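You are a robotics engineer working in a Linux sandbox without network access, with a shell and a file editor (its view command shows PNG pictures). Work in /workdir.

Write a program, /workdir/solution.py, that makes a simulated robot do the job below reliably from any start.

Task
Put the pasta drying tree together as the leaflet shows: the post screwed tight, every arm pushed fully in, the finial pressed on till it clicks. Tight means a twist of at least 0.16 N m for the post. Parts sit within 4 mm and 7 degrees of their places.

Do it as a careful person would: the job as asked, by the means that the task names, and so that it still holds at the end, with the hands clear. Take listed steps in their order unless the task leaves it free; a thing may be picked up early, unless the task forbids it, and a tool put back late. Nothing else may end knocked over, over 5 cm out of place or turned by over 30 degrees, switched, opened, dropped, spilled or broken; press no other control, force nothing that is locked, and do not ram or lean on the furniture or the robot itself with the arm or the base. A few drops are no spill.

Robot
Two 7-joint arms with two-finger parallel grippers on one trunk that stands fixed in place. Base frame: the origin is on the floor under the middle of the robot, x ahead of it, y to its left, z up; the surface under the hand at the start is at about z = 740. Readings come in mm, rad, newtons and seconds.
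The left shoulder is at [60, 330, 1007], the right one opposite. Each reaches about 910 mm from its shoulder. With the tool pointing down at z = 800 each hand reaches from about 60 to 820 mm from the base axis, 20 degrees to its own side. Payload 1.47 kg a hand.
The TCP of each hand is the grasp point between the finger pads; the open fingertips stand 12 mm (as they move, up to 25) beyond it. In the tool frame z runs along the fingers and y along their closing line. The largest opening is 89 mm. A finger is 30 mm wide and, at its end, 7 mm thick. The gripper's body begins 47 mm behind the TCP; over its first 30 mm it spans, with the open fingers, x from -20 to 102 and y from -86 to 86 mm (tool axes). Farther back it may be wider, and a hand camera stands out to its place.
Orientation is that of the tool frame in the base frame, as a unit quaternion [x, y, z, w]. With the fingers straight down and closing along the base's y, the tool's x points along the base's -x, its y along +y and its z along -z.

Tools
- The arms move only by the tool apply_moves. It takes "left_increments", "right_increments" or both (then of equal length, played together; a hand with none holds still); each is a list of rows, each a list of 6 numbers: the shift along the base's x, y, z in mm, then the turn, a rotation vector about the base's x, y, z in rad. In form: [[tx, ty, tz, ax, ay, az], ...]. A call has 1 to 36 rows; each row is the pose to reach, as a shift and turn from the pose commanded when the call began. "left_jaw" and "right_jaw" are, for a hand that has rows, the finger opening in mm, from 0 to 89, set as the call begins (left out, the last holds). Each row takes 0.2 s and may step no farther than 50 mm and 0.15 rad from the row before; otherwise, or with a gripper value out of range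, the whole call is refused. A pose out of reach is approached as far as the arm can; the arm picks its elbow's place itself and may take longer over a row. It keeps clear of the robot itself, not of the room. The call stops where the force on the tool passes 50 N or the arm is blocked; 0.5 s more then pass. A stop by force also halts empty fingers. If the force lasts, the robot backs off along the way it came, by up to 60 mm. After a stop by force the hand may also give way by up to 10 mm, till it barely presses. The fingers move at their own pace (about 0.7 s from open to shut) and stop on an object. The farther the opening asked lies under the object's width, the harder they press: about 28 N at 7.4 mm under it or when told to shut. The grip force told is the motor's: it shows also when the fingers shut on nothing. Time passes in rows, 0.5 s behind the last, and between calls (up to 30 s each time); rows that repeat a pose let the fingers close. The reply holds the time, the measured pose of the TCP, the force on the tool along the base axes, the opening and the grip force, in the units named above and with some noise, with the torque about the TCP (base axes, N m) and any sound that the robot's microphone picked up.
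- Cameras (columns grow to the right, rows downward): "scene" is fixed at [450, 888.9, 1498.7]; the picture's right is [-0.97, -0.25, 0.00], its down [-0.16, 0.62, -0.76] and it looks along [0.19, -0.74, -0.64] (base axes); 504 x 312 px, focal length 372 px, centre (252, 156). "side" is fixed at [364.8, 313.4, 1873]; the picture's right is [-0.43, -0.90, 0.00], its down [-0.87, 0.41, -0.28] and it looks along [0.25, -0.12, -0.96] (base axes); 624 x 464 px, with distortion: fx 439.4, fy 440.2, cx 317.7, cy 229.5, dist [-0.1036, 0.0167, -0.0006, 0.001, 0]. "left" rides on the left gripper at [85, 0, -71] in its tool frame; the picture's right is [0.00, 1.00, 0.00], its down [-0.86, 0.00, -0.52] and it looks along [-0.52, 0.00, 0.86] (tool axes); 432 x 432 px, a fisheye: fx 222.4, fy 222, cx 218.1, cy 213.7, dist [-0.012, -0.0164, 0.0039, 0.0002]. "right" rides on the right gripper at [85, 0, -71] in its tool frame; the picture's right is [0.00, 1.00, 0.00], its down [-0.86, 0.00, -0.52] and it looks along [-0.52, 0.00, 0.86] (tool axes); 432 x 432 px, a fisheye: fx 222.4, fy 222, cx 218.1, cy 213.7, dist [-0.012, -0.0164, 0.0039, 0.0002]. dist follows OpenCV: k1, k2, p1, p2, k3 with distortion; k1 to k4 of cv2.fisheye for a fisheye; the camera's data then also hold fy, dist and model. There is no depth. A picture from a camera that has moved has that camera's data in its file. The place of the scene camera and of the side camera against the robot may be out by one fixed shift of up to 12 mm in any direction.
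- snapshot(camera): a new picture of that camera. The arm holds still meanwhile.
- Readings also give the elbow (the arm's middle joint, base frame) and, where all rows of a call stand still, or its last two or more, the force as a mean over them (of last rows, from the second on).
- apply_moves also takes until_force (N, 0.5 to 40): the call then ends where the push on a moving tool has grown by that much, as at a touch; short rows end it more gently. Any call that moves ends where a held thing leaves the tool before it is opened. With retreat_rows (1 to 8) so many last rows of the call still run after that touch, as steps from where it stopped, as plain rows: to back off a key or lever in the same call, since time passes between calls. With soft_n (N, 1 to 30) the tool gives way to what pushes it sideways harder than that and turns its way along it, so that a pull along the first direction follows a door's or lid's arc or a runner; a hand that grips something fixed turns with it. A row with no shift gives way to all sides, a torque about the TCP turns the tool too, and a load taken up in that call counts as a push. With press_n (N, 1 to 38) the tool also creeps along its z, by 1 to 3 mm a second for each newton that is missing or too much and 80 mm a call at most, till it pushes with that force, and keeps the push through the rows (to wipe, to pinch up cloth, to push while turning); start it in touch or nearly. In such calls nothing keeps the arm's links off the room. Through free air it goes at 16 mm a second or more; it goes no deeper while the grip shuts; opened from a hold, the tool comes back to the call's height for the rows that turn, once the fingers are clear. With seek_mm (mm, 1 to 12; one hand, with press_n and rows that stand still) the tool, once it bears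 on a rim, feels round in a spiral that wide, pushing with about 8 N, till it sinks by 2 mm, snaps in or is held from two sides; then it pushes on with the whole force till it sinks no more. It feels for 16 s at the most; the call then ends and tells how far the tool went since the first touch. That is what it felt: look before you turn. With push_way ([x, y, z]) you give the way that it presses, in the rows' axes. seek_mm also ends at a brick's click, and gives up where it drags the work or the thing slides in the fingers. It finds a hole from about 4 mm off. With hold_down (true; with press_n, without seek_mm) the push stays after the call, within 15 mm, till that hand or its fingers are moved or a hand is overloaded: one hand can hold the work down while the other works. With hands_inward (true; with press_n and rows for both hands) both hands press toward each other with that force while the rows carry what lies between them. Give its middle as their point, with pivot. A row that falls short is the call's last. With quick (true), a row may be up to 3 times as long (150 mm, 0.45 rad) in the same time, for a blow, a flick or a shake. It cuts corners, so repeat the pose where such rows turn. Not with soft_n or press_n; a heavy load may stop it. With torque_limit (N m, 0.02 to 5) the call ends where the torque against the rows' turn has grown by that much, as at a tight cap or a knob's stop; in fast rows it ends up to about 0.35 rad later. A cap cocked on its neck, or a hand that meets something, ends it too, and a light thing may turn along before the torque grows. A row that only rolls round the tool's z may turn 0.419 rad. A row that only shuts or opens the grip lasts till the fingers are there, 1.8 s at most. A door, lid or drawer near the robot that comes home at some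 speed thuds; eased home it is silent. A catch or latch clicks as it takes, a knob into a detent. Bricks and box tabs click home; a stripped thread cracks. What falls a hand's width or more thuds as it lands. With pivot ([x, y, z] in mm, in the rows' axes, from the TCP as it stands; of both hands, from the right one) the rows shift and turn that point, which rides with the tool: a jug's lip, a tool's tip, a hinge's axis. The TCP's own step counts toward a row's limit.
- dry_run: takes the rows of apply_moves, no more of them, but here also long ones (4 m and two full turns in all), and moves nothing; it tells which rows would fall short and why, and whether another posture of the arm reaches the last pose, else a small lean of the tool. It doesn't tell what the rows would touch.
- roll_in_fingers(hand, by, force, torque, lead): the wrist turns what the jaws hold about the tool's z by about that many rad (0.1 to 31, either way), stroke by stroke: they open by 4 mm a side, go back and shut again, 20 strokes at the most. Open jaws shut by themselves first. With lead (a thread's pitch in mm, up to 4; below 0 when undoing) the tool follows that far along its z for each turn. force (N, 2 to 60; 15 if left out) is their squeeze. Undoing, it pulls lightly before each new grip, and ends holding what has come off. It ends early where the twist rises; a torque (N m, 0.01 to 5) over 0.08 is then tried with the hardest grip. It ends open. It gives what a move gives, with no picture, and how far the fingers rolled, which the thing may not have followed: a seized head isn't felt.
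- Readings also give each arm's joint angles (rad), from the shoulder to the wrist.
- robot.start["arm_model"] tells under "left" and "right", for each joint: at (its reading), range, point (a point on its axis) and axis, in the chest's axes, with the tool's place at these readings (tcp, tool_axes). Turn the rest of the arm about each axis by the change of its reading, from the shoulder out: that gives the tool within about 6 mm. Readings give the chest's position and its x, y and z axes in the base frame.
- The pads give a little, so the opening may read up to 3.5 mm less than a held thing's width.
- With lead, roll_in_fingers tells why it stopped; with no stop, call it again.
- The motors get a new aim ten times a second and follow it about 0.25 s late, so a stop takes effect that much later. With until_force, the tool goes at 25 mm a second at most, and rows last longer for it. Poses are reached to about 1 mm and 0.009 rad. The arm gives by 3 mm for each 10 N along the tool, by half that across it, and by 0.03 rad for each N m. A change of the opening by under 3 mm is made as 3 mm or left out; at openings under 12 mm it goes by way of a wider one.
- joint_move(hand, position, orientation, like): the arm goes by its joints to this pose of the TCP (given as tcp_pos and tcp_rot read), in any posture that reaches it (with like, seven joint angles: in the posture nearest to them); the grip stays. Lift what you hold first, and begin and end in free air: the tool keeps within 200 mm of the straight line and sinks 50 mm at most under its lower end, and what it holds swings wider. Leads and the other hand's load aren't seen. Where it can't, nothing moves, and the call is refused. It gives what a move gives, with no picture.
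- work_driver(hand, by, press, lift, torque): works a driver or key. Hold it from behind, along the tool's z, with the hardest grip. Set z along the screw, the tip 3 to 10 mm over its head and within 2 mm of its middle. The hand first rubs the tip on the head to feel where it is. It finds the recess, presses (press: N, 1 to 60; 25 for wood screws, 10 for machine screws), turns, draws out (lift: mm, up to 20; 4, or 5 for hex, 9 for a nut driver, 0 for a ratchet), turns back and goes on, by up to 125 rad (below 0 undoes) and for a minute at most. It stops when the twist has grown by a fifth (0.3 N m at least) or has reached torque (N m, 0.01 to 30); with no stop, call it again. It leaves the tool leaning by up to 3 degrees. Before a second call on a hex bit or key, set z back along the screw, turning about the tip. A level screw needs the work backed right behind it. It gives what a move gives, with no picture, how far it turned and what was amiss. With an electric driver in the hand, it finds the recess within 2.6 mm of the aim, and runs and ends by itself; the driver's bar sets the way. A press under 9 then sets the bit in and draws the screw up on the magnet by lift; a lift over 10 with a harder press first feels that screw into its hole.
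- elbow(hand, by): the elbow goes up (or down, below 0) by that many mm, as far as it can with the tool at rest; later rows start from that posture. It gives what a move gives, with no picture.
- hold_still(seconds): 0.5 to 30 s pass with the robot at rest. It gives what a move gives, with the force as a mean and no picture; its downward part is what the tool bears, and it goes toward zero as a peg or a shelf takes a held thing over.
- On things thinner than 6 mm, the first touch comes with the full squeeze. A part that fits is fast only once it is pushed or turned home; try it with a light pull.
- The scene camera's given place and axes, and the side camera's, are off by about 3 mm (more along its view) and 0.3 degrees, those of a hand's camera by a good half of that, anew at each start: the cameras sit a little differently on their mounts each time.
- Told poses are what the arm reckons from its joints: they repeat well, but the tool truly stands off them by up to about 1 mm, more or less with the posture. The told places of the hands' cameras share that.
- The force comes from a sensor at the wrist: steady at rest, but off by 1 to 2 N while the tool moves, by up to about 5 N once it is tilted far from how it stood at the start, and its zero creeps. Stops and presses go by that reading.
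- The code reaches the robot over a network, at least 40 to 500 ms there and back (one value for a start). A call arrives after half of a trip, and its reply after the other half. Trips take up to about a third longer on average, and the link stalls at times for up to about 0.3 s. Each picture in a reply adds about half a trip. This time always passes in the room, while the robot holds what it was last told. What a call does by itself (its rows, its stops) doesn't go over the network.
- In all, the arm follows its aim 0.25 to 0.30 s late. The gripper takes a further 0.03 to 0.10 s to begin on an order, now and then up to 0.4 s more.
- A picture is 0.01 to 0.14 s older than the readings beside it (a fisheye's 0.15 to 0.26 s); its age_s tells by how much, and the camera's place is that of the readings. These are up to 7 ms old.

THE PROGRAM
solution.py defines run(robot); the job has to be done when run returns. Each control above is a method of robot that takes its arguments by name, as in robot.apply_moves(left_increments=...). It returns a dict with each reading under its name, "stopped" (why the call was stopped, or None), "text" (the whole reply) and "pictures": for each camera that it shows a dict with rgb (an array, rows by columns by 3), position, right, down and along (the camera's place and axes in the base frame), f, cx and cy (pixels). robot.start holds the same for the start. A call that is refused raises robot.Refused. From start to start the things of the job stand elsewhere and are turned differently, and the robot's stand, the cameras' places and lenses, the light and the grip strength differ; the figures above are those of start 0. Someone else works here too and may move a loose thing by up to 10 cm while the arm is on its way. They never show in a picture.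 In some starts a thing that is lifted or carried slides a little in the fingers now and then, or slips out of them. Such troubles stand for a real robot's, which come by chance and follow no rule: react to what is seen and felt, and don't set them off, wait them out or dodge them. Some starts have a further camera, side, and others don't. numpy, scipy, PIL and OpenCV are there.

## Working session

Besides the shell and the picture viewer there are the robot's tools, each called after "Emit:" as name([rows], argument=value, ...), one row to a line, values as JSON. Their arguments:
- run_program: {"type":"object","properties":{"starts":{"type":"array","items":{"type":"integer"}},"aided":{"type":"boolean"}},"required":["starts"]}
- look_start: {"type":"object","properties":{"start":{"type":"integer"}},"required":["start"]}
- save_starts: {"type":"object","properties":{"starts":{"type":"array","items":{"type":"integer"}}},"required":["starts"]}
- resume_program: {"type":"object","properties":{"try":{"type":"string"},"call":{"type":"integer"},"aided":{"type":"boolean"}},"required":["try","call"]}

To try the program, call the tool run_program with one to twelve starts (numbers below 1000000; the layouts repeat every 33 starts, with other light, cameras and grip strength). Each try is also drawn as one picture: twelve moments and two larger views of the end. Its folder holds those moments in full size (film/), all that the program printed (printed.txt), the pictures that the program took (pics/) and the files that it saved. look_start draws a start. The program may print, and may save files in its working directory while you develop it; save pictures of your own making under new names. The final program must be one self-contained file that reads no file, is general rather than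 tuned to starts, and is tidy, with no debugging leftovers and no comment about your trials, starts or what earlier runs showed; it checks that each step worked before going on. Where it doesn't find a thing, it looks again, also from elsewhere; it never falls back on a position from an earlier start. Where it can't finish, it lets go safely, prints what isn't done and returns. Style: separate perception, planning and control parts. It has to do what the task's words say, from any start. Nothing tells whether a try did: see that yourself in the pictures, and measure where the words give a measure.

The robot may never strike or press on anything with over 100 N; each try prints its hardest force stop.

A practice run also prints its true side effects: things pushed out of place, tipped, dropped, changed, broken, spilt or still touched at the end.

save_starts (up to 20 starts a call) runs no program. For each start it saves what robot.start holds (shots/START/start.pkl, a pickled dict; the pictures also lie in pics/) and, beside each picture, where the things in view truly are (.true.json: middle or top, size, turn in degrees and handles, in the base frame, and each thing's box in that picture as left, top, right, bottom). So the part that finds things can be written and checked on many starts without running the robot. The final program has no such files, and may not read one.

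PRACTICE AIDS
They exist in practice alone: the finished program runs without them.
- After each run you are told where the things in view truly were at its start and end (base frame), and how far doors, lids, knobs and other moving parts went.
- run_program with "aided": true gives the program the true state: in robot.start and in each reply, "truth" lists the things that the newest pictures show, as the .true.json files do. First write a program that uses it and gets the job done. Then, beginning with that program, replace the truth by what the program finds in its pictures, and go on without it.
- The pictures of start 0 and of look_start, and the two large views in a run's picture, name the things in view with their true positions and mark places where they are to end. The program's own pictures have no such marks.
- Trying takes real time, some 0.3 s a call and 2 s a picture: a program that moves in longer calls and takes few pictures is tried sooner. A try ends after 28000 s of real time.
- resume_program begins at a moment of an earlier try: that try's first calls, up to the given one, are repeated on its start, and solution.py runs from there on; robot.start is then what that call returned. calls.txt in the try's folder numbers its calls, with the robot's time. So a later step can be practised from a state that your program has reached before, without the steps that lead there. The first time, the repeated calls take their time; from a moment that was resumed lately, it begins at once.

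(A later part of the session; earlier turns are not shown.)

```bash
cd /workdir; cat src/c_planning.py
```

```text
# =============================================================================
# Planning
# =============================================================================

ALL_ROUND = np.radians(np.arange(0, 360, 15.0))
STAGE, HOVER, GOAL = 0, 2, 5        # places on a way down
SKEWS = (-0.3, 0.3, -0.55, 0.55)    # of the jaws against a lying part that is out of reach otherwise
ARM_GRIP = 106.0                    # how far from its tip an arm is held for fitting


class Arm:
    """One arm's kinematics, for many postures at once."""

    def __init__(self, start, side):
        model = start["arm_model"][side]
        chest, origin = np.array(start["chest axes"], float).T, np.array(start["chest position"], float)
        self.zero = np.array(model["at"], float)
        self.low, self.high = np.array(model["range"], float).T + [[0.15], [-0.15]]
        self.low[3] = 0.62                                  # short of a straight elbow
        self.points = np.array(model["point"]) @ chest.T + origin
        self.axes = unit(np.array(model["axis"]) @ chest.T)
        self.tcp = chest @ model["tcp"] + origin
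        self.tool = Rotation.from_matrix(chest @ np.array(model["tool_axes"]).T).as_matrix()
        self.shoulder = self.points[1]
        self.roll_sign = np.sign(self.axes[6] @ self.tool[:, 2])

    def forward(self, joints):
        """Tool rotations and positions, and the joints' points and axes."""
        change = joints - self.zero
        rotation, shift = np.tile(np.eye(3), (len(joints), 1, 1)), np.zeros((len(joints), 3))
        points, axes = [], []
        for point, axis, angle in zip(self.points, self.axes, change.T[:, :, None, None]):
            points.append(rotation @ point + shift)
            axes.append(rotation @ axis)
            skew = np.cross(np.eye(3), axis)
            rotation = rotation @ (np.eye(3) + np.sin(angle) * skew + (1 - np.cos(angle)) * (skew @ skew))
            shift = points[-1] - rotation @ point
        return rotation @ self.tool, rotation @ self.tcp + shift, np.stack(points, 1), np.stack(axes, 1)

    def solve(self, joints, rotations, positions, steps):
        """Follow tool poses with the least joint motion, as the robot does; also tells which got there."""
        for _ in range(steps):
            rotation, position, points, axes = self.forward(joints)
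            error = np.hstack([(positions - position) / 300, turn_vector(rotations @ rotation.swapaxes(1, 2))])
            reached = length(error) < 0.005
            if reached.all():
                break
            slopes = np.concatenate([np.cross(axes, position[:, None] - points) / 300, axes], 2)
            change = (slopes @ np.linalg.solve(slopes.swapaxes(1, 2) @ slopes + 2e-3 * np.eye(6),
                                               error[..., None]))[..., 0]
            joints = joints + change / np.maximum(1, np.abs(change).max(1, keepdims=True) / 0.45)
        return joints, reached

    def strain(self, joints):
        """How awkward postures are; infinite beyond the joints' ranges."""
        room = np.minimum(joints - self.low, self.high - joints)
        cost = 1.5 * (ramp(room, 0.4, 0) ** 2).sum(1) + np.abs(joints) @ (0.05, 0, 0.25, 0, 0.15, 0, 0)
        return np.where(room.min(1) > 0, cost, np.inf)

    def postures(self, rotations, positions):
        """For each tool pose, a few elbow-up postures that take it, and whether they do."""
        bearing = heading_of(positions - 200 * rotations[..., 2] - self.shoulder) * self.axes[0, 2]
        seeds = np.array([(-0.6 * swing, 0.3, swing, 1.5, 0, 1.2, 0) for swing in (0, -0.7, 0.7)])
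        joints = (seeds + np.multiply.outer(bearing, np.eye(7)[0])[:, None]).reshape(-1, 7)
        rotations, positions = np.repeat(rotations, 3, 0), np.repeat(positions, 3, 0)
        local = self.forward(joints)[0].swapaxes(1, 2) @ rotations
        joints[:, 6] += self.roll_sign * np.arctan2(local[:, 1, 0] - local[:, 0, 1], local[:, 0, 0] + local[:, 1, 1])
        joints, reached = self.solve(joints, rotations, positions, 16)
        joints[:, ::2] = wrap(joints[:, ::2])
        return joints.reshape(-1, 3, 7), reached.reshape(-1, 3)

    def balls(self, joints, tool_balls):
        """Balls in the base frame that cover the links, the hand and what it holds."""
        rotation, position, points, axes = self.forward(joints)
        shoulder, upper, elbow, wrist, flange = (points[:, index] for index in (1, 2, 3, 4, 6))
        forearm = axes[:, 4] * np.sign(((wrist - elbow) * axes[:, 4]).sum(1, keepdims=True))
        centres = [shoulder + part * (upper - shoulder) for part in (0, 0.3, 0.55, 0.8)] + [elbow]
        centres += [wrist - back * forearm for back in (280, 210, 140, 70, 0)]
        centres += [flange - back * rotation[..., 2] for back in (97, 48)]
        radii = np.tile([105.0, 90, 62, 70, 115, 70, 55, 60, 85, 85, 60, 45], (len(joints), 1))
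        return np.concatenate([np.dstack([np.stack(centres, 1), radii]),
                               place_balls(tool_balls, rotation, position)], 1)


class Space:
    """What an arm must keep clear of. It may come close to the parts in near, and touch those in without."""

    def __init__(self, world, other_arm, near=(), without=()):
        self.other_arm = other_arm
        self.close = [Solid((TABLE - 500) * UP, np.eye(3), (3000, 3000, 500), 1)] + world.rests()
        self.wary = world.furniture()
        for part in world.parts("loose", "fitted"):
            if part in without:
                continue
            if part in near or (part.shape is DOWEL and part.state == "loose"):
                self.close += part.solids(1 if part in near else 2.5)
            else:
                self.wary += part.solids(5)

    def gaps(self, balls):
        """The least gap of each set of balls to anything, and to the things to be wary of."""
        flat = balls.reshape(-1, 4)
        to_arm = (cdist(flat[:, :3], self.other_arm[:, :3]) - self.other_arm[:, 3]).min(1) - flat[:, 3] - 12
        wary = np.minimum(self.least_gap(self.wary, flat), to_arm).reshape(balls.shape[:-1]).min(-1)
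        return np.minimum(wary, self.least_gap(self.close, flat).reshape(balls.shape[:-1]).min(-1)), wary

    @staticmethod
    def least_gap(solids, balls, far=60.0):
        least = np.full(len(balls), far)
        for solid in solids:
            near = length(balls[:, :3] - solid.centre) - balls[:, 3] < length(solid.half) + solid.room + far
            least[near] = np.minimum(least[near], solid.gap(balls[near]))
        return least


@dataclass(frozen=True, eq=False)
class Path:
    """Tool positions to go through at one rotation, and the postures at the first and the last of them."""
    cost: float
    index: int
    rotation: np.ndarray
    positions: np.ndarray
    first: np.ndarray
    last: np.ndarray


def choose_path(hand, space, tool_balls, rotations, tracks, costs):
    """The best of many tracks, each with its rotation and cost, that is in reach and clear; or None."""
    arm = hand.arm
    wrists = tracks - 247 * rotations[:, None, :, 2]
    index = np.flatnonzero((length(wrists - arm.shoulder).max(1) < 715) & np.isfinite(costs))
    if len(index):
        gaps, berths = space.gaps(place_balls(tool_balls, rotations[index, None], tracks[index]))
        clear = gaps.min(1) > 0
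        index, costs = index[clear], (costs[index] + ramp(berths.min(1), 30, 0))[clear]
    if not len(index):
        return None
    first, reached = arm.postures(rotations[index], tracks[index, 0])
    index, costs = (np.repeat(values, 3)[reached.ravel()] for values in (index, costs))
    first = joints = first[reached]
    strain = np.zeros(len(first))
    for step in range(tracks.shape[1]):
        if len(index):
            joints, reached = arm.solve(joints, rotations[index], tracks[index, step], 10)
            gaps, berths = space.gaps(arm.balls(joints, tool_balls[:0]))
            strain = np.maximum(strain, arm.strain(joints) + ramp(berths, 40, 0))
            keep = reached & (gaps > 0) & np.isfinite(strain)
            index, costs, first, joints, strain = (a[keep] for a in (index, costs, first, joints, strain))
    if not len(index):
        return None
    costs = costs + strain + 0.06 * np.abs(first - hand.joints).sum(1)
    best = costs.argmin()
    return Path(costs[best], index[best], rotations[index[best]], tracks[index[best]], first[best], joints[best])


def plan_travel(world, hand, start, goal, space, tool_balls, rng):
    """Postures that lead from one posture to another in straight, clear joint moves, or None.

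    The hand stays over all loose things or over the lower of its two ends, and a load keeps over the table.
    """
    arm, ends = hand.arm, np.array([start, goal])
    end_balls = arm.balls(ends, tool_balls)
    end_gaps = space.gaps(end_balls)[0]
    floor = min(world.loose_top(), (end_balls[..., 2] - end_balls[..., 3]).min()) - 20

    def clear(a, b):
        joints = np.linspace(a, b, int(np.abs(b - a) @ (40, 40, 30, 30, 20, 20, 8)) + 3)
        balls = arm.balls(joints, tool_balls)
        needed = np.minimum(25, (end_gaps - 3 + 50 * cdist(joints, ends)).min(1))
        return (space.gaps(balls)[0] > needed).all() and (balls[..., 2] - balls[..., 3]).min() > floor

    if clear(start, goal):
        return split_travel(arm, [start, goal])
    blends = start + np.multiply.outer(np.linspace(0, 1, 5), goal - start)
    rotations, positions = arm.forward(blends)[:2]
    inward = unit((arm.shoulder - positions) * (1, 1, 0))
    nodes = [ends, [hand.lookout], blends[rng.integers(5, size=30)] + rng.normal(0, 0.35, (30, 7))]
    for up, back in ((70, 0), (60, 70), (160, 0), (160, 60), (160, 170), (280, 0), (280, 150)):
        joints, reached = arm.solve(blends, rotations, positions + up * UP + back * inward, 12)
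        nodes.append(joints[reached])
    nodes = np.vstack(nodes)
    usable = (space.gaps(arm.balls(nodes, tool_balls))[0] > 20) & np.isfinite(arm.strain(nodes))
    nodes = np.vstack([ends, nodes[2:][usable[2:]]])
    costs = cdist(nodes, nodes, "chebyshev") + 0.3 * cdist(nodes, nodes) + 0.5
    if hand.part:
        costs[:, 2:] += 3 * ramp(world.inside_table(arm.forward(nodes[2:])[1]), 50, -10)
    queue, reached = [(0.0, 0.0, [0])], set()
    while queue:
        _, cost, route = heapq.heappop(queue)
        if route[-1] in reached or (len(route) > 1 and not clear(*nodes[route[-2:]])):
            continue
        if route[-1] == 1:
            return split_travel(arm, nodes[route])
        reached.add(route[-1])
        for node in set(range(len(nodes))) - reached:
            so_far = cost + costs[route[-1], node]
            heapq.heappush(queue, (so_far + costs[node, 1] * (node != 1), so_far, route + [node]))
    return None


def split_travel(arm, postures):
    """The same joint path in pieces that each keep near a straight line, as a joint move must."""
    pieces = []
    for a, b in zip(postures[:-1], postures[1:]):
        track = arm.forward(np.linspace(a, b, 15))[1]
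        stray = length(track - np.linspace(track[0], track[-1], 15)).max()
        if stray > 130 or track[:, 2].min() < track[[0, -1], 2].min() - 30:
            pieces += split_travel(arm, [a, (a + b) / 2, b])
        else:
            pieces.append(b)
    return pieces


@dataclass(frozen=True)
class Hold:
    """A way to take a part between the pads."""
    along: float        # where on its axis
    width: float        # how thick it is there
    opening: float      # of the jaws on the way in
    tilt: float         # of the hand, in degrees
    drop: float         # how far the pads' lowest corner is under that place
    sense: int = 0      # of a lying part: whether the camera is toward its top (1) or its foot (-1)
    skew: float = 0.0   # of the jaws against a lying part, which turns as they shut
    cost: float = 0.0

    def pad_point(self):
        """The point of the tool that goes onto the part's axis."""
        sine, cosine = abs(np.sin(np.radians(self.tilt))), np.cos(np.radians(self.tilt))
        inward = min(FINGER_WIDTH / 2, self.drop / (2 * sine + 1e-9))
        return np.array([np.sign(self.tilt) * (inward - FINGER_WIDTH / 2), 0,
                         fingertip(self.width) - (self.drop - inward * sine) / cosine])

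    def in_hand(self):
        """The part's pose in the tool frame, once it is held."""
        rotation = pointing(0.0, np.radians(self.tilt))
        axis = rotation.T @ (self.sense * X if self.sense else UP)
        return Pose(self.pad_point() - self.along * axis, axis)

    def centred(self, pose):
        """A part's pose in the tool frame after the jaws have shut on it."""
        axis = unit(pose.axis * (1, 0, 1))
        return Pose(pose.point(self.along) * (1, 0, 1) - self.along * axis, axis)

    def tool_poses(self, pose):
        """The rotations and positions of the tool that give this hold, and what each costs."""
        if self.sense:
            rolls = np.radians([0, -8, 8, -16, 16, -24, 24])
            plain = pointing(heading_of(self.sense * pose.axis), np.radians(self.tilt))
            rotations = turn(self.skew * UP) @ turn(np.outer(rolls, pose.axis)) @ plain
            costs = 3 * np.abs(rolls)
        else:
            rotations = pointing(ALL_ROUND, np.radians(self.tilt))
            costs = np.zeros(len(rotations))
        return rotations, pose.point(self.along) - rotations @ self.pad_point(), costs + self.cost


def holds_for(part, purpose):
    """Ways to take a part as it stands or lies, cheapest first: to "fit" it or only to "shift" it."""
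    shape, holds = part.shape, []
    if shape is BASE:
        holds = [Hold(36, 8, 30, tilt, 7.5, cost=abs(tilt) / 30) for tilt in (0, 12, 24, -15)]
    elif shape is DOWEL and purpose == "fit":
        holds = [Hold(along, 12, 28, tilt, drop, sense, cost=abs(tilt - 45) / 20 + (11 - drop) / 4)
                 for tilt in (45, 35, 55) for drop in (11, 8, 4.5)
                 for along, sense in ((DOWEL.length - ARM_GRIP, 1), (ARM_GRIP, -1))]
    elif shape is DOWEL:
        holds = [Hold(80 + off, 12, 28, tilt, drop, sense, cost=abs(tilt) / 15 + abs(off) / 30 + (9 - drop) / 5)
                 for tilt in (0, 10, -10, 25, 45, 60) for off in (0, -25, 25, -68, 68) for drop in (9, 4)
                 for sense in (1, -1)]
        holds += [Hold(80 + off, 12, 64, tilt, 4, sense, skew, cost=4 + tilt / 60 + abs(off) / 30 + 2 * abs(skew))
                  for tilt in (40, 60) for off in (0, -45, 45) for sense in (1, -1) for skew in SKEWS + (-0.9, 0.9)]
    elif part.pose.upright:
        along, width = {POST: (102, 42), HEAD: (144, 42), FINIAL: (24, 32)}[shape]
        drop = 14 if shape is HEAD else 11
        holds = [Hold(along, width, width + 24, tilt, drop, cost=abs(tilt - 5) / 45)
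                 for tilt in (0, 15, -15, 30, 45, -35, 58)]
    else:
        along, width = {POST: (55, 36), HEAD: (95, 42), FINIAL: (24, 32)}[shape]
        drops = (11,) if shape is FINIAL else (15, 10)
        if purpose == "fit":
            holds = [Hold(along, width, width + 26, tilt, drop, -int(np.sign(tilt)),
                          cost=abs(tilt - 45) / 60 + (drops[0] - drop) / 8)
                     for tilt in (45, 32, 58, -22) for drop in drops]
        else:
            places = [(along, width, 0)] + [(end, 42, 3) for end in {POST: (10, 100), HEAD: (45, 125)}.get(shape, ())]
            holds = [Hold(along, width, 86 if skew else width + 26, tilt, drop, sense, skew,
                          cost=cost + tilt / 60 + (drops[0] - drop) / 8 + 2 * abs(skew))
                     for along, width, cost in places for tilt in (0, 25, 45, 60) for drop in drops
                     for sense in (1, -1) for skew in (0,) + SKEWS]
    return sorted(holds, key=lambda hold: hold.cost)


def way_back(rotations):
    """The direction in which a hand leaves a grasp: in the plane of its pads, between up and backward."""
    closing = rotations[..., 1]
    return unit(unit(UP - closing * closing[..., 2:]) - rotations[..., 2])


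def tool_pose(in_hand, pose, closing):
    """The tool's rotation and position that give a held part this pose, its jaws along closing."""
    rotation = frame(pose.axis, closing) @ frame(in_hand.axis, Y).T
    return rotation, pose.foot - rotation @ in_hand.foot


def pushed_arm():
    """The pose, in the tool frame, of an arm whose outer end the shut fingers push with their edge."""
    outward = pointing(0.0, np.pi / 4).T @ -X
    return Pose(np.array([FINGER_WIDTH / 2, 0, fingertip(0)]) - DOWEL.length * outward, outward)


PUSHING = pushed_arm()


def tip_first(shape, in_hand):
    """An arm is the same at both ends; call the end that stands out before the fingers its foot."""
    return in_hand.reversed(shape.length) if shape is DOWEL and in_hand.axis[0] > 0 else in_hand


def way_down(positions, backs, stage, hover):
    """Tracks down to tool positions along these directions, from a stage by way of a hover height."""
    stage = max(stage, hover)
    rises = np.array([stage, (stage + hover) / 2, hover, 0.6 * hover, 0.25 * hover, 0])
    return positions[:, None] + rises[:, None] * (backs / backs[..., 2:])[..., None, :]


def holder_height(world):
    """The height of the TCP of a hand that holds the head by its top and can turn over the fitted arms."""
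    tops = [arm.pose.foot[2] + DOWEL.radius + 2 + fingertip(2 * HEAD.radius) for arm in world.fitted_arms()]
    return max([HEAD_TOP + 4] + tops)


def plan_site(world, shoulders):
    """Where the base should stand so that both hands reach over it, and the parts in its way there."""
    start = world.base.pose.foot[:2]
    sites = np.vstack([start, grid((380, 680), (-220, 221), 10.0).reshape(-1, 2)])
    reach = cdist(sites, shoulders[:, :2]).max(1)
    overhang = np.maximum(BASE.radius + 5 - world.inside_table(sites), 0)
    shift = length(sites - start)
    costs = ((np.maximum(reach - 585, 0) / 22) ** 2 + overhang / 6 + 2 * ramp(sites[:, 0], 470, 400)
             + 1.2 * (shift > 0) + shift / 400 + 100 * (reach > 636) + 100 * (overhang > 45))
    track = start + np.linspace(0, 1, 16)[:, None, None] * (sites - start)
    discs = np.concatenate([track, np.broadcast_to((TABLE + 15, BASE.radius), track.shape)], -1)

    def gaps(solids):
        return np.min([solid.gap(discs) for solid in solids], 0)

    def hits(solids):
        gap = gaps(solids)
        return gap.min(0) < np.minimum(10, gap[0] - 1)

    arms = [solid for arm in world.arms if arm.state == "loose" for solid in arm.solids(0)]
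    costs += 100 * hits(world.furniture() + world.rests() + arms)
    if arms:
        costs += 2 * ramp(gaps(arms)[-1], 70, 0)
    blocked = {part: hits(part.solids(0)) for part in world.parts("loose") if part.shape in (POST, HEAD, FINIAL)}
    if world.finial in blocked:
        blocked[world.finial] |= length(sites - world.finial.middle[:2]) < 150
    best = np.argmin(costs + 2.5 * sum(blocked.values()))
    return at_height(sites[best], TABLE), [part for part in blocked if blocked[part][best]], costs[best] < 100


def free_slots(world):
    """Poses of an arm on the rests that are not taken."""
    taken = [arm.middle for arm in world.parts("loose") if arm.shape is DOWEL]
    return [pose for slot in world.slots if all(length(slot.point(DOWEL.length / 2) - middle) > 20 for middle in taken)
            for pose in (slot, slot.reversed(DOWEL.length))]


def free_places(world, part, shoulder, keep_clear, count=70):
    """Poses on the table in which a part is clear of everything and of some discs (x, y, radius), best first."""
    shape, (height, lying) = part.shape, RESTING[part.shape][0]
    spots = grid((300, 800), (-440, 441), 20.0).reshape(-1, 2)
    swings = np.array([0, -0.7, 0.7, -1.3, 1.3, -1.8, 1.8] if lying else [0.0])
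    spots, swings = np.repeat(spots, len(swings), 0), np.tile(swings, len(spots))
    axes = level(heading_of(shoulder[:2] - spots) + swings) if lying else np.tile(UP, (len(spots), 1))
    feet = np.column_stack([spots, np.full(len(spots), height)]) - shape.length / 2 * axes
    points = feet[:, None] + np.linspace(0.1, 0.9, 5)[:, None] * shape.length * axes[:, None]
    balls = np.dstack([points, np.full(points.shape[:2], shape.radius)])
    solids = world.furniture() + world.rests() + [
        solid for other in world.parts("loose", "fitted") if other is not part for solid in other.solids(0)]
    gaps = [solid.gap(balls) for solid in solids] + [world.inside_table(points) - shape.radius - 10]
    gaps += [length(points[..., :2] - disc[:2]) - disc[2] - shape.radius + 20 for disc in keep_clear]
    gaps = np.min(gaps, (0, 2))
    costs = (length(spots - part.middle[:2]) / 500 + 1.5 * ramp(gaps, 70, 20) + 0.3 * np.abs(swings)
             + 3 * ramp(length(spots - shoulder[:2]), 560, 760))
    marks, chosen = np.column_stack([spots, 100 * swings]), []
    for index in np.argsort(costs):
        if gaps[index] > 20 and len(chosen) < count and all(length(marks[index] - marks[chosen]) > 45):
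            chosen.append(index)
    return [Pose(feet[index], axes[index]) for index in chosen]


@dataclass(frozen=True, eq=False)
class Grasp:
    cost: float
    hand: object
    part: Part
    hold: Hold
    path: Path


@dataclass(frozen=True, eq=False)
class Station:
    """How the hands share the fitting of arms: one holds the head, the other comes from this heading."""
    cost: float
    holder: object
    holder_path: Path
    heading: float

    def holder_balls(self):
        holder = self.holder
        return holder.balls() if holder.busy else holder.arm.balls(self.holder_path.last[None], hand_balls(62))[0]


class Planner:
    """Chooses hands, holds and ways. A hand that need not stay where it is counts as parked."""

    def __init__(self, world):
        self.world = world
        self.tries = Counter()
        self.rng = np.random.default_rng(0)

    def space(self, hand, near=(), without=()):
        other = hand.other
        return Space(self.world, other.balls(None if other.stays else other.lookout), near, without)

    def travel(self, hand, joints):
        space = Space(self.world, hand.other.balls())
        for _ in range(4):
            if route := plan_travel(self.world, hand, hand.joints, joints, space, hand.tool_balls(), self.rng):
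                return route
        return None

    def way_to_view(self, hand, spot):
        """To where the hand's camera is at this spot and looks down."""
        rotations = pointing(ALL_ROUND, CAMERA_TILT)
        return choose_path(hand, self.space(hand), hand.tool_balls(), rotations,
                           (spot - rotations @ CAMERA_IN_TOOL)[:, None], np.zeros(len(rotations)))

    def way_to_take(self, hand, part, hold, drag=None, only=None):
        rotations, positions, costs = hold.tool_poses(part.pose)
        if only is not None:
            costs = np.where(np.arange(len(costs)) == only, costs, np.inf)
        stage = 80 if part.shape is HEAD else self.world.loose_top() - part.pose.point(hold.along)[2] + hold.drop
        tracks = way_down(positions, way_back(rotations), stage, 58 if part.shape is HEAD else 50)
        if drag is not None:
            tracks = np.hstack([tracks, positions[:, None] + np.outer((0.33, 0.67, 1), drag), tracks[:, :1] + drag])
        space = self.space(hand, [part] + (self.world.tree() if part.astray else []))
        return choose_path(hand, space, hand_balls(hold.opening), rotations, tracks, costs)

    def way_to_set(self, hand, shape, in_hand, pose, depth=0.0):
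        """Down with a held part to this pose, over a pin that long, and away from it with open jaws."""
        rotations, positions = tool_pose(in_hand, pose, level(ALL_ROUND) @ pose.rotation.T)
        usable = rotations[:, 2, 2] < -0.05
        top = pose.point(shape.length)[2] + (0 if pose.upright else shape.radius)
        backs = np.where(usable[:, None], way_back(rotations), UP)
        tracks = np.hstack([way_down(positions, UP, self.world.loose_top() - pose.foot[2], depth + 28),
                            way_down(positions, backs, 0, top - positions[0, 2] + 45)[:, HOVER + 1:1:-1]])
        return choose_path(hand, self.space(hand, self.world.tree()), hand_balls(2 * shape.radius + 18),
                           rotations, tracks, np.where(usable, 2 * np.abs(rotations[:, 2, 1]), np.inf))

    def way_from_above(self, hand, height, headings=ALL_ROUND, tilt=0.0):
        """Straight down over the tree, the camera toward one of these headings, with the other hand out of the way."""
        world = self.world
        top = max([world.loose_top()] + [part.pose.point(part.shape.length)[2] + 10 for part in world.tree()])
        rotations = pointing(headings, tilt)
        spots = world.on_axis(height) - (fingertip(0) + FINIAL.radius) * (rotations[:, :, 2] + UP)
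        space = Space(world, hand.other.balls(hand.other.lookout), world.tree())
        return choose_path(hand, space, hand_balls(62), rotations, way_down(spots, UP, top + 25 - height, 20),
                           np.zeros(len(headings)))

    def way_to_brace(self, hand):
        """Down with shut fingers to just over the base's rim, where that is over the table."""
        tilts = np.radians([45, 55, 65])
        rotations = np.concatenate([pointing(ALL_ROUND + np.pi, tilt) for tilt in tilts])
        spots = np.tile(self.world.on_axis(BASE_TOP + 4) + 80 * level(ALL_ROUND), (len(tilts), 1))
        positions = spots - rotations @ (-FINGER_WIDTH / 2, 0, fingertip(0))
        costs = np.where(self.world.inside_table(spots) > 10, 0.0, np.inf)
        return choose_path(hand, self.space(hand, [self.world.base]), hand_balls(0), rotations,
                           way_down(positions, way_back(rotations), 70, 30), costs)

    def way_to_hole(self, hand, in_hand, hole, station):
        """In with an arm, or behind one, from outside the circle of the others; then up, and aside to look at it."""
        world = self.world
        outward, across = level(station.heading), level(station.heading + np.pi / 2)
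        rotation, position = tool_pose(in_hand, world.arm_pose(hole, station.heading), across)
        run, leave = 60 if in_hand is PUSHING else 205, 35 * way_back(rotation)
        tracks = position + np.array([np.vstack([np.outer((1, 0.75, 0.5, 0.3, 0.15, 0), run * outward), leave,
                                                 leave + 15 * UP + 65 * outward + aside * across])
                                      for aside in (-80, 80)])
        space = Space(world, station.holder_balls(), world.tree(), world.fitted_arms())
        return choose_path(hand, space, hand_balls(30), np.array([rotation] * 2), tracks,
                           1.5 * ramp(world.inside_table(tracks[:, STAGE]), 30, -70))

    def station(self, hand, in_hand, holes):
        """The best way for this hand to fit arms to these holes while the other holds the head, or None."""
        stations, toward = [], heading_of(hand.arm.shoulder - self.world.on_axis(0))
        for heading in toward + np.radians(np.arange(-75, 76, 15)):
            if held := self.way_from_above(hand.other, holder_height(self.world), np.array([heading + np.pi])):
                station = Station(held.cost, hand.other, held, heading)
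                paths = [self.way_to_hole(hand, in_hand, hole, station) for hole in (holes[0], holes[-1])]
                if all(paths):
                    stations.append(replace(station, cost=held.cost + max(path.cost for path in paths)))
        return min(stations, key=lambda station: station.cost, default=None)

    def grasp(self, part, purpose, hands, onward=None, drag=None):
        """The cheapest grasp of a part from which onward(hand, in_hand) finds a way too, or None."""
        best = None
        for hold, hand in itertools.product(holds_for(part, purpose), hands):
            if best and best.cost < hold.cost + 1:
                break
            path = self.way_to_take(hand, part, hold, drag)
            further = path and (onward(hand, tip_first(part.shape, hold.in_hand())) if onward else path)
            if further:
                across = ramp(part.middle[1] * np.sign(hand.arm.shoulder[1]), 50, -250)
                cost = path.cost + (further.cost if onward else 0) + 2 * across + 0.7 * self.tries[hand, part, hold]
                if (best is None or cost < best.cost) and self.leads_out(hand, part, hold, path):
                    best = Grasp(cost, hand, part, hold, path)
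        return best

    def leads_out(self, hand, part, hold, path):
        """Whether the arm gets from the start of this path to its lookout with the part in the hand."""
        balls = hand_balls(hold.opening)
        if part.shape is not BASE:
            balls = np.vstack([balls, part_balls(part.shape, hold.in_hand())])
        space = self.space(hand, without=[part])
        return (space.gaps(hand.arm.balls(path.first[None], balls))[0] > 5
                and plan_travel(self.world, hand, path.first, hand.lookout, space, balls, self.rng))

    def way_to_rest(self, hand, part, in_hand, keep_clear):
        """The way with a held part to a free place from which it can be taken for fitting, and that place."""
        world, shape = self.world, part.shape
        for pose in free_slots(world) if shape is DOWEL else free_places(world, part, hand.arm.shoulder, keep_clear):
            path, trial = self.way_to_set(hand, shape, in_hand, pose), Part(shape, pose)
            if path and any(self.way_to_take(taker, trial, hold)
                            for hold in holds_for(trial, "fit") for taker in (hand, hand.other)):
                return path, pose
        return None, None
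```

```bash
cd /workdir; sed -n 1,340p src/b_perception.py
```

```text
# =============================================================================
# Perception
# =============================================================================

class View:
    """One picture: its projection, its colour classes, and what is hidden in it."""

    def __init__(self, picture, mount_error=0.0):
        left, _, right = np.linalg.svd(np.array([picture[key] for key in ("right", "down", "along")], float))
        self.axes = left @ right
        self.position = np.array(picture["position"], float) + mount_error
        self.focal = np.array([picture["f"], picture.get("fy", picture["f"])])
        self.centre = np.array([picture["cx"], picture["cy"]]) - 0.5
        self.fisheye = picture.get("model") == "fisheye"
        self.dist = np.array(picture.get("dist", np.zeros(5)), float)
        rgb = picture["rgb"].astype(np.float32) + 2
        self.clear = np.ones(rgb.shape[:2], np.float32)
        if self.fisheye:
            rows, columns = np.indices(self.clear.shape)
            self.clear[np.hypot(columns - self.centre[0], rows - self.centre[1]) > 1.1 * self.focal[0]] = 0
        self.maps = self.colour_maps(rgb)

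    @staticmethod
    def colour_maps(rgb):
        """Colour measures relative to the table, which is the greenest large thing in view."""
        smooth = cv2.GaussianBlur(rgb, (0, 0), 0.7)
        tint = np.log(smooth[..., ::2] / smooth[..., 1:2])
        lit = (smooth[..., 1] > 35) & (smooth.max(-1) < 250)
        tints, greens = tint[lit][::5], smooth[lit][::5, 1]
        like = tints.sum(1) <= np.percentile(tints.sum(1), 15)
        for _ in range(4):
            table = np.median(tints[like], 0)
            distance = length(tints - table)
            like = distance <= max(0.08, distance.min())
        table_green = np.median(greens[like])
        red, blue = np.moveaxis(tint - table, -1, 0)
        light = np.log(smooth[..., 1] / table_green)
        warm = red - blue
        dark = ramp(warm, 0.4, 0.6) * ramp(light, -0.3, -0.6) * ramp(red, 0.25, 0.4)
        ground = ramp(warm, 0.28, 0.14) * ramp(red, 0.13, 0.07)
        maps = {
            "pale": ramp(warm, 0.14, 0.28) * ramp(red, 0.07, 0.15) * ramp(light, -1.3, -0.9) * (1 - dark),
            "dark": dark,
            "around pale": ground,
            "around dark": 1 - dark,
            "table": ground * ramp(blue, 0.16, 0.09),
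            "white": ramp(light, 0.15, 0.35) * ramp(warm, 0.2, 0.1) * ramp(red, 0.02, 0.08),
            "pale edge": (rgb[..., 0] - rgb[..., 2] * np.exp(table[0] - table[1])) / table_green,
            "dark edge": (rgb[..., 0] * np.exp(-table[0]) - 1.8 * rgb[..., 1]) / table_green,
            "gloom": -rgb.mean(-1) / table_green,
            "shade": -np.log(rgb.mean(-1) + 4),
        }
        return {name: image.astype(np.float32) for name, image in maps.items()}

    def project(self, points):
        x, y, z = np.moveaxis((points - self.position) @ self.axes.T, -1, 0)
        k = self.dist
        if self.fisheye:
            off = np.hypot(x, y) + 1e-9
            angle = np.minimum(np.arctan2(off, z), 1.5)
            a2 = angle * angle
            scale = angle * (1 + a2 * (k[0] + a2 * (k[1] + a2 * (k[2] + a2 * k[3])))) / off
            x, y = x * scale, y * scale
        else:
            x, y = x / np.maximum(z, 1), y / np.maximum(z, 1)
            r2 = np.minimum(x * x + y * y, 1.5)
            scale = 1 + r2 * (k[0] + r2 * (k[1] + r2 * k[4]))
            x, y = (x * scale + 2 * k[2] * x * y + k[3] * (r2 + 2 * x * x),
                    y * scale + 2 * k[3] * x * y + k[2] * (r2 + 2 * y * y))
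        return np.stack([x, y], -1) * self.focal + self.centre

    def read(self, name, pixels):
        """A colour measure at these pixels, and whether each of them is in sight."""
        flat = pixels.reshape(-1, 2).astype(np.float32)
        grid = np.resize(flat, (len(flat) // 1024 + 1, 1024, 2))
        value, clear = (cv2.remap(image, grid, None, cv2.INTER_LINEAR).ravel()[:len(flat)]
                        for image in (self.maps[name], self.clear))
        return value.reshape(pixels.shape[:-1]), clear.reshape(pixels.shape[:-1]) > 0.99

    def pixel_size(self, points):
        return length(points - self.position) / self.focal[0]

    def hide_balls(self, balls):
        distances = length(balls[:, :3] - self.position)
        ahead = (balls[:, :3] - self.position) @ self.axes[2] > 0
        for ball, distance in zip(balls[ahead], distances[ahead]):
            if distance > ball[3]:
                radius = self.focal[0] * np.arcsin(ball[3] / distance) + 2
                cv2.circle(self.clear, tuple(int(v) for v in self.project(ball[:3])), int(radius), 0, -1)

    def masked(self, layers):
        """The same view with more of it hidden. layers: (convex piece, whether to hide it), from back to front."""
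        clear = np.ones_like(self.clear)
        for cloud, hide in layers:
            if ((cloud - self.position) @ self.axes[2]).max() > 0:
                loop = np.round(self.project(self.outline(cloud))).astype(np.int32)
                cv2.fillPoly(clear, [loop], float(not hide))
                if hide:
                    cv2.polylines(clear, [loop], True, 0, 2)
        view = copy.copy(self)
        view.clear = self.clear * clear
        return view

    def outline(self, cloud):
        """Points on the contour of a convex piece, in order and about three pixels apart."""
        rays = unit(cloud - self.position)
        middle = unit(rays.mean(0))
        local = rays @ frame(middle, self.axes[1])
        flat = local[:, :2] / np.maximum(local[:, 2:], 0.05)
        hull = cv2.convexHull(flat.astype(np.float32), returnPoints=False)[:, 0]
        hull = np.append(hull, hull[0])
        run = np.append(0, np.cumsum(length(np.diff(rays[hull], axis=0)))) * self.focal[0]
        stops = np.linspace(0, run[-1], max(24, int(run[-1] / 3)), endpoint=False)
        return np.column_stack([np.interp(stops, run, column) for column in cloud[hull].T])

    def normals(self, loop):
        """The pixels of a closed contour and its outward normals in the picture."""
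        pixels = self.project(loop)
        along = unit(np.roll(pixels, -1, 0) - np.roll(pixels, 1, 0))
        normals = along[:, ::-1] * (1, -1)
        return pixels, normals * np.sign(np.sum(normals * (pixels - pixels.mean(0))))

    def contour(self, clouds):
        """Points and normals of the common contour of several convex pieces."""
        loops = [self.outline(cloud) for cloud in clouds]
        polygons = [self.project(loop).astype(np.float32) for loop in loops]
        points, normals = [], []
        for index, loop in enumerate(loops):
            pixels, outward = self.normals(loop)
            free = [all(cv2.pointPolygonTest(polygon, tuple(pixel), False) < 0
                        for other, polygon in enumerate(polygons) if other != index)
                    for pixel in pixels + 1.5 * outward]
            points.append(loop[free])
            normals.append(outward[free])
        return np.vstack(points), np.vstack(normals)

    def edges(self, name, points, normals, reach, least):
        """How far along each normal a measure drops; whether it does; whether that is in sight."""
        steps = np.arange(-reach - 2.5, reach + 2.6, 0.5)
        pixels = self.project(points)
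        along = normals[:, None, ::-1] * (1, -1)
        line = pixels[:, None] + steps[:, None] * normals[:, None]
        value, clear = self.read(name, np.stack([line - along, line, line + along]))
        value, clear = value.mean(0), clear.all(0)
        drop = value[:, 3:-7] - value[:, 7:-3]
        usable = clear[:, :-10] & clear[:, 5:-5] & clear[:, 10:]
        best = np.argmax(drop * usable * np.exp(-0.5 * (steps[5:-5] / reach) ** 2), 1)
        rows = np.arange(len(points))
        window = best[:, None] + np.arange(11)
        slope = np.maximum(-np.diff(value[rows[:, None], window]), 0) ** 2 + 1e-12
        offsets = (slope * (steps[window[:, 1:]] - 0.25)).sum(1) / slope.sum(1)
        in_sight = usable[:, usable.shape[1] // 2]
        return offsets, in_sight & usable[rows, best] & (drop[rows, best] > least), in_sight


def freedom(shifts=(), turns=()):
    """The ways in which a fit may move a thing: vectors as long as the spread expected."""
    return np.array([np.append(v, np.zeros(3)) for v in shifts] + [np.append(np.zeros(3), v) for v in turns])


def align(views, contour, pivot, ways, measure, least=0.06, reaches=(7, 4, 2.5, 2.5), swell=0.7):
    """Move a contour onto the edges in the views; blur may swell or shrink it by some pixels.

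    contour(view, rotation, shift) gives its points and normals after a rigid move.
    Returns the move, and the share of the contour in sight that then lies on edges.
    """
    amounts = np.zeros(len(ways) + 1)

    def move():
        step = amounts[:-1] @ ways
        rotation = turn(step[3:])
        return rotation, pivot + step[:3] - rotation @ pivot

    for reach in reaches:
        slopes, errors, in_sight = [], [], 0
        for view in views:
            points, normals = contour(view, *move())
            offsets, found, seen = view.edges(measure, points, normals, reach, least)
            in_sight += seen.sum()
            points, normals = points[found], normals[found]
            drift = ways[:, None, :3] + np.cross(ways[:, None, 3:], points - pivot)
            flow = (view.project(points + 1e-3 * drift) - view.project(points)) / 1e-3
            slopes.append(np.column_stack([(flow * normals).sum(-1).T, np.full(len(points), swell)]))
            errors.append(offsets[found] - swell * amounts[-1])
        slopes, errors = np.vstack(slopes), np.concatenate(errors)
        step = np.zeros(len(amounts))
        for scale in np.geomspace(reach, max(0.5, reach / 6), 8):
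            weights = 0.5 / (1 + ((errors - slopes @ step) / scale) ** 2) ** 2
            step = np.linalg.solve(slopes.T * weights @ slopes + np.eye(len(amounts)),
                                   slopes.T * weights @ errors - amounts)
        amounts += step
    agreeing = (np.abs(errors - slopes @ step) < 1.2).sum()
    return *move(), agreeing / in_sight if agreeing >= 10 else 0.0


def fit_part(views, shape, pose, ways, pivot=None, span=(-np.inf, np.inf)):
    """A part's pose refined on its outline within a span of its length, and the share that bears it out."""
    def contour(view, *move):
        moved = pose.moved(*move)
        points, normals = view.contour(shape.clouds(moved))
        along = (points - moved.foot) @ moved.axis
        within = (along > span[0]) & (along < span[1])
        return points[within], normals[within]

    pivot = pose.point(shape.length / 2) if pivot is None else pivot
    reach = np.clip(7 / min(view.pixel_size(pivot) for view in views), 7, 14)
    rotation, shift, share = align(views, contour, pivot, ways, shape.colour + " edge",
                                   reaches=(reach, 0.6 * reach, 3.5, 2.5, 2.5))
    return pose.moved(rotation, shift), share


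def fit_resting(views, shape, pose):
    """Refine a part that keeps its height and its slope, trying it end for end too; gives a score of up to 2."""
    poses, fits = [pose], []
    if shape is not DOWEL and not pose.upright:
        poses += [pose.reversed(span) for span in sorted({shape.body, shape.length})]
    for pose in poses:
        pose, share = fit_part(views, shape, pose, freedom([10 * X, 10 * Y], [] if pose.upright else [0.15 * UP]))
        fits.append((share + match(views, shape, pose.point(shape.length / 2)[None], pose.axis[None])[0], share, pose))
    return max(fits, key=lambda fit: fit[0])


def fit_in_space(views, shape, pose):
    """Refine a part whose height and slope are in doubt from two views; gives the share that bears it out too."""
    fits, middle = [], pose.point(shape.length / 2)
    ray = middle - views[0].position
    slopes = [] if pose.upright else [0.1 * UP, 0.12 * unit(np.cross(UP, pose.axis))]
    for height in TABLE + shape.radius + np.arange(0, 40, 7) if slopes else [middle[2]]:
        start = pose.shifted(ray * (height - middle[2]) / ray[2])
        fits.append(fit_part(views, shape, start, freedom(8 * np.eye(3), slopes)))
    pose, share = max(fits, key=lambda fit: fit[1])
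    middle = pose.point(shape.length / 2)
    for height, lying in RESTING[shape]:
        if abs(middle[2] - height) < 2.5 and lying != pose.upright and (pose.upright or abs(pose.axis[2]) < 0.04):
            axis = level(heading_of(pose.axis)) if lying else UP
            pose = Pose(at_height(middle, height) - shape.length / 2 * axis, axis)
    return pose, share


def find_mount_error(pictures):
    """How far a hand's camera sits from its told place, in the tool frame, from the fingers' outline.

    pictures: (picture, tool rotation, tool position, opening) of an empty, wide open hand.
    """
    views, clouds = [], {}
    for picture, rotation, position, opening in pictures:
        view = View(picture)
        view.position, view.axes = rotation.T @ (view.position - position), view.axes @ rotation
        tip, inner = fingertip(opening), opening / 2 + 0.35
        corners = np.array(list(itertools.product((-FINGER_WIDTH / 2, FINGER_WIDTH / 2),
                                                  (inner, inner + FINGER_THICKNESS), (tip - 30, tip))))
        views.append(view)
        clouds[view] = [corners, corners * (1, -1, 1)]

    def contour(view, _, shift):
        points, normals = view.contour([cloud + shift for cloud in clouds[view]])
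        keep = points[:, 2] - shift[2] > np.where(points[:, 0] - shift[0] < 0, -8, 6)
        return points[keep], normals[keep]

    _, shift, share = align(views, contour, np.zeros(3), freedom(3 * np.eye(3)), "gloom", 0.1,
                            reaches=(12, 8, 4, 2.5, 2.5), swell=0)
    return -shift, share


def match(views, shape, middles, axes):
    """How well the colours bear out a part at each of many poses: 1 at best."""
    slender = shape.length > 3 * shape.radius
    half = shape.length / 2
    stations = np.linspace(-half + 5, half - 5, 8) if slender else np.zeros(1)
    angles = np.linspace(0, np.pi, 5 if slender else 9)[1:-1]
    total, weight, most = 0.0, 1e-6, 0.0
    for view in views:
        sight = unit(middles - view.position)
        across = unit(np.cross(axes, sight))
        ahead, cap = np.cross(sight, across), np.cross(axes, across)
        cap *= np.sign((cap * ahead).sum(-1, keepdims=True))
        rim, outward, depth = [], [], []
        for station, side in itertools.product(stations, (-1, 1)):
            radius = shape.radius_at(half + station)
            rim.append(middles + station * axes + side * radius * across)
            outward.append(side * across)
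            depth.append(min(radius, 9))
        for angle, end in itertools.product(angles, (-1, 1)):
            radius = shape.radius_at(half + end * (half - 5))
            rim.append(middles + end * (half - 2) * axes
                       + radius * (np.cos(angle) * across + end * np.sin(angle) * cap))
            outward.append(np.cos(angle) * across + end * np.sin(angle) * ahead)
            depth.append(min(radius, 9))
        rim, outward = np.array(rim), np.array(outward)
        gap = 4 + 1.5 * view.pixel_size(middles)[:, None]
        inner, inner_seen = view.read(shape.colour, view.project(rim - np.array(depth)[:, None, None] * outward))
        outer, outer_seen = view.read("around " + shape.colour, view.project(rim + gap * outward))
        score = ((inner * inner_seen).sum(0) / (inner_seen.sum(0) + 0.3)
                 * (outer * outer_seen).sum(0) / (outer_seen.sum(0) + 0.3))
        seen = (inner_seen & outer_seen).mean(0)
        total, weight, most = total + score * seen ** 2, weight + seen ** 2, np.maximum(most, seen)
    return total / weight * ramp(most, 0.2, 0.55)


def search(views, shape, spots, height, lying, count=1):
    """The best poses, with their scores, of a part whose middle is at this height over one of the spots."""
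    middles = np.column_stack([spots, np.full(len(spots), height)])
    coloured = np.zeros(len(middles), bool)
    for view in views:
        value, seen = view.read(shape.colour, view.project(middles))
        coloured |= seen & (value > 0.5)
    headings = np.radians(np.arange(0, 180 if shape is DOWEL else 360, 6.0)) if lying else np.zeros(1)
    middles = middles[coloured]

    def scores(points, turns):
        return match(views, shape, points, level(turns) if lying else np.tile(UP, (len(points), 1)))

    found = []
    if len(middles):
        rough = np.array([scores(middles, np.full(len(middles), heading)) for heading in headings])
        best, best_heading = rough.max(0), headings[rough.argmax(0)]
        nudges = np.array(list(itertools.product((-3, -1.5, 0, 1.5, 3), (-3, -1.5, 0, 1.5, 3), (0,),
                                                 (-0.06, -0.03, 0, 0.03, 0.06) if lying else (0,))))
        while len(found) < count + 2 and best.max() > 0.15:
            index = best.argmax()
            points, turns = middles[index] + nudges[:, :3], best_heading[index] + nudges[:, 3]
            fine = scores(points, turns)
            pick = np.argmax(fine - 0.002 * length(nudges))
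            axis = level(turns[pick]) if lying else UP
            found.append((float(fine[pick]), Pose(points[pick] - shape.length / 2 * axis, axis)))
            offsets = middles - points[pick]
            along = np.clip(offsets @ axis, -shape.length / 2, shape.length / 2)
            best[length(offsets - along[:, None] * axis) < shape.radius + 8] = 0
    return sorted(found, key=lambda item: -item[0])[:count]


def grid(x_range, y_range, step):
    return np.stack(np.meshgrid(np.arange(*x_range, step), np.arange(*y_range, step), indexing="ij"), -1)


def find_parts(views, shape, spots, height, lying, count=1):
    """Poses of a part, best first, with a score; its middle is at this height over one of the spots."""
    fits = [fit_resting(views, shape, pose)
            for score, pose in search(views, shape, spots, height, lying, count) if score > 0.4]
    return sorted([(score, pose) for score, share, pose in fits if share > 0.35], key=lambda item: -item[0])
```

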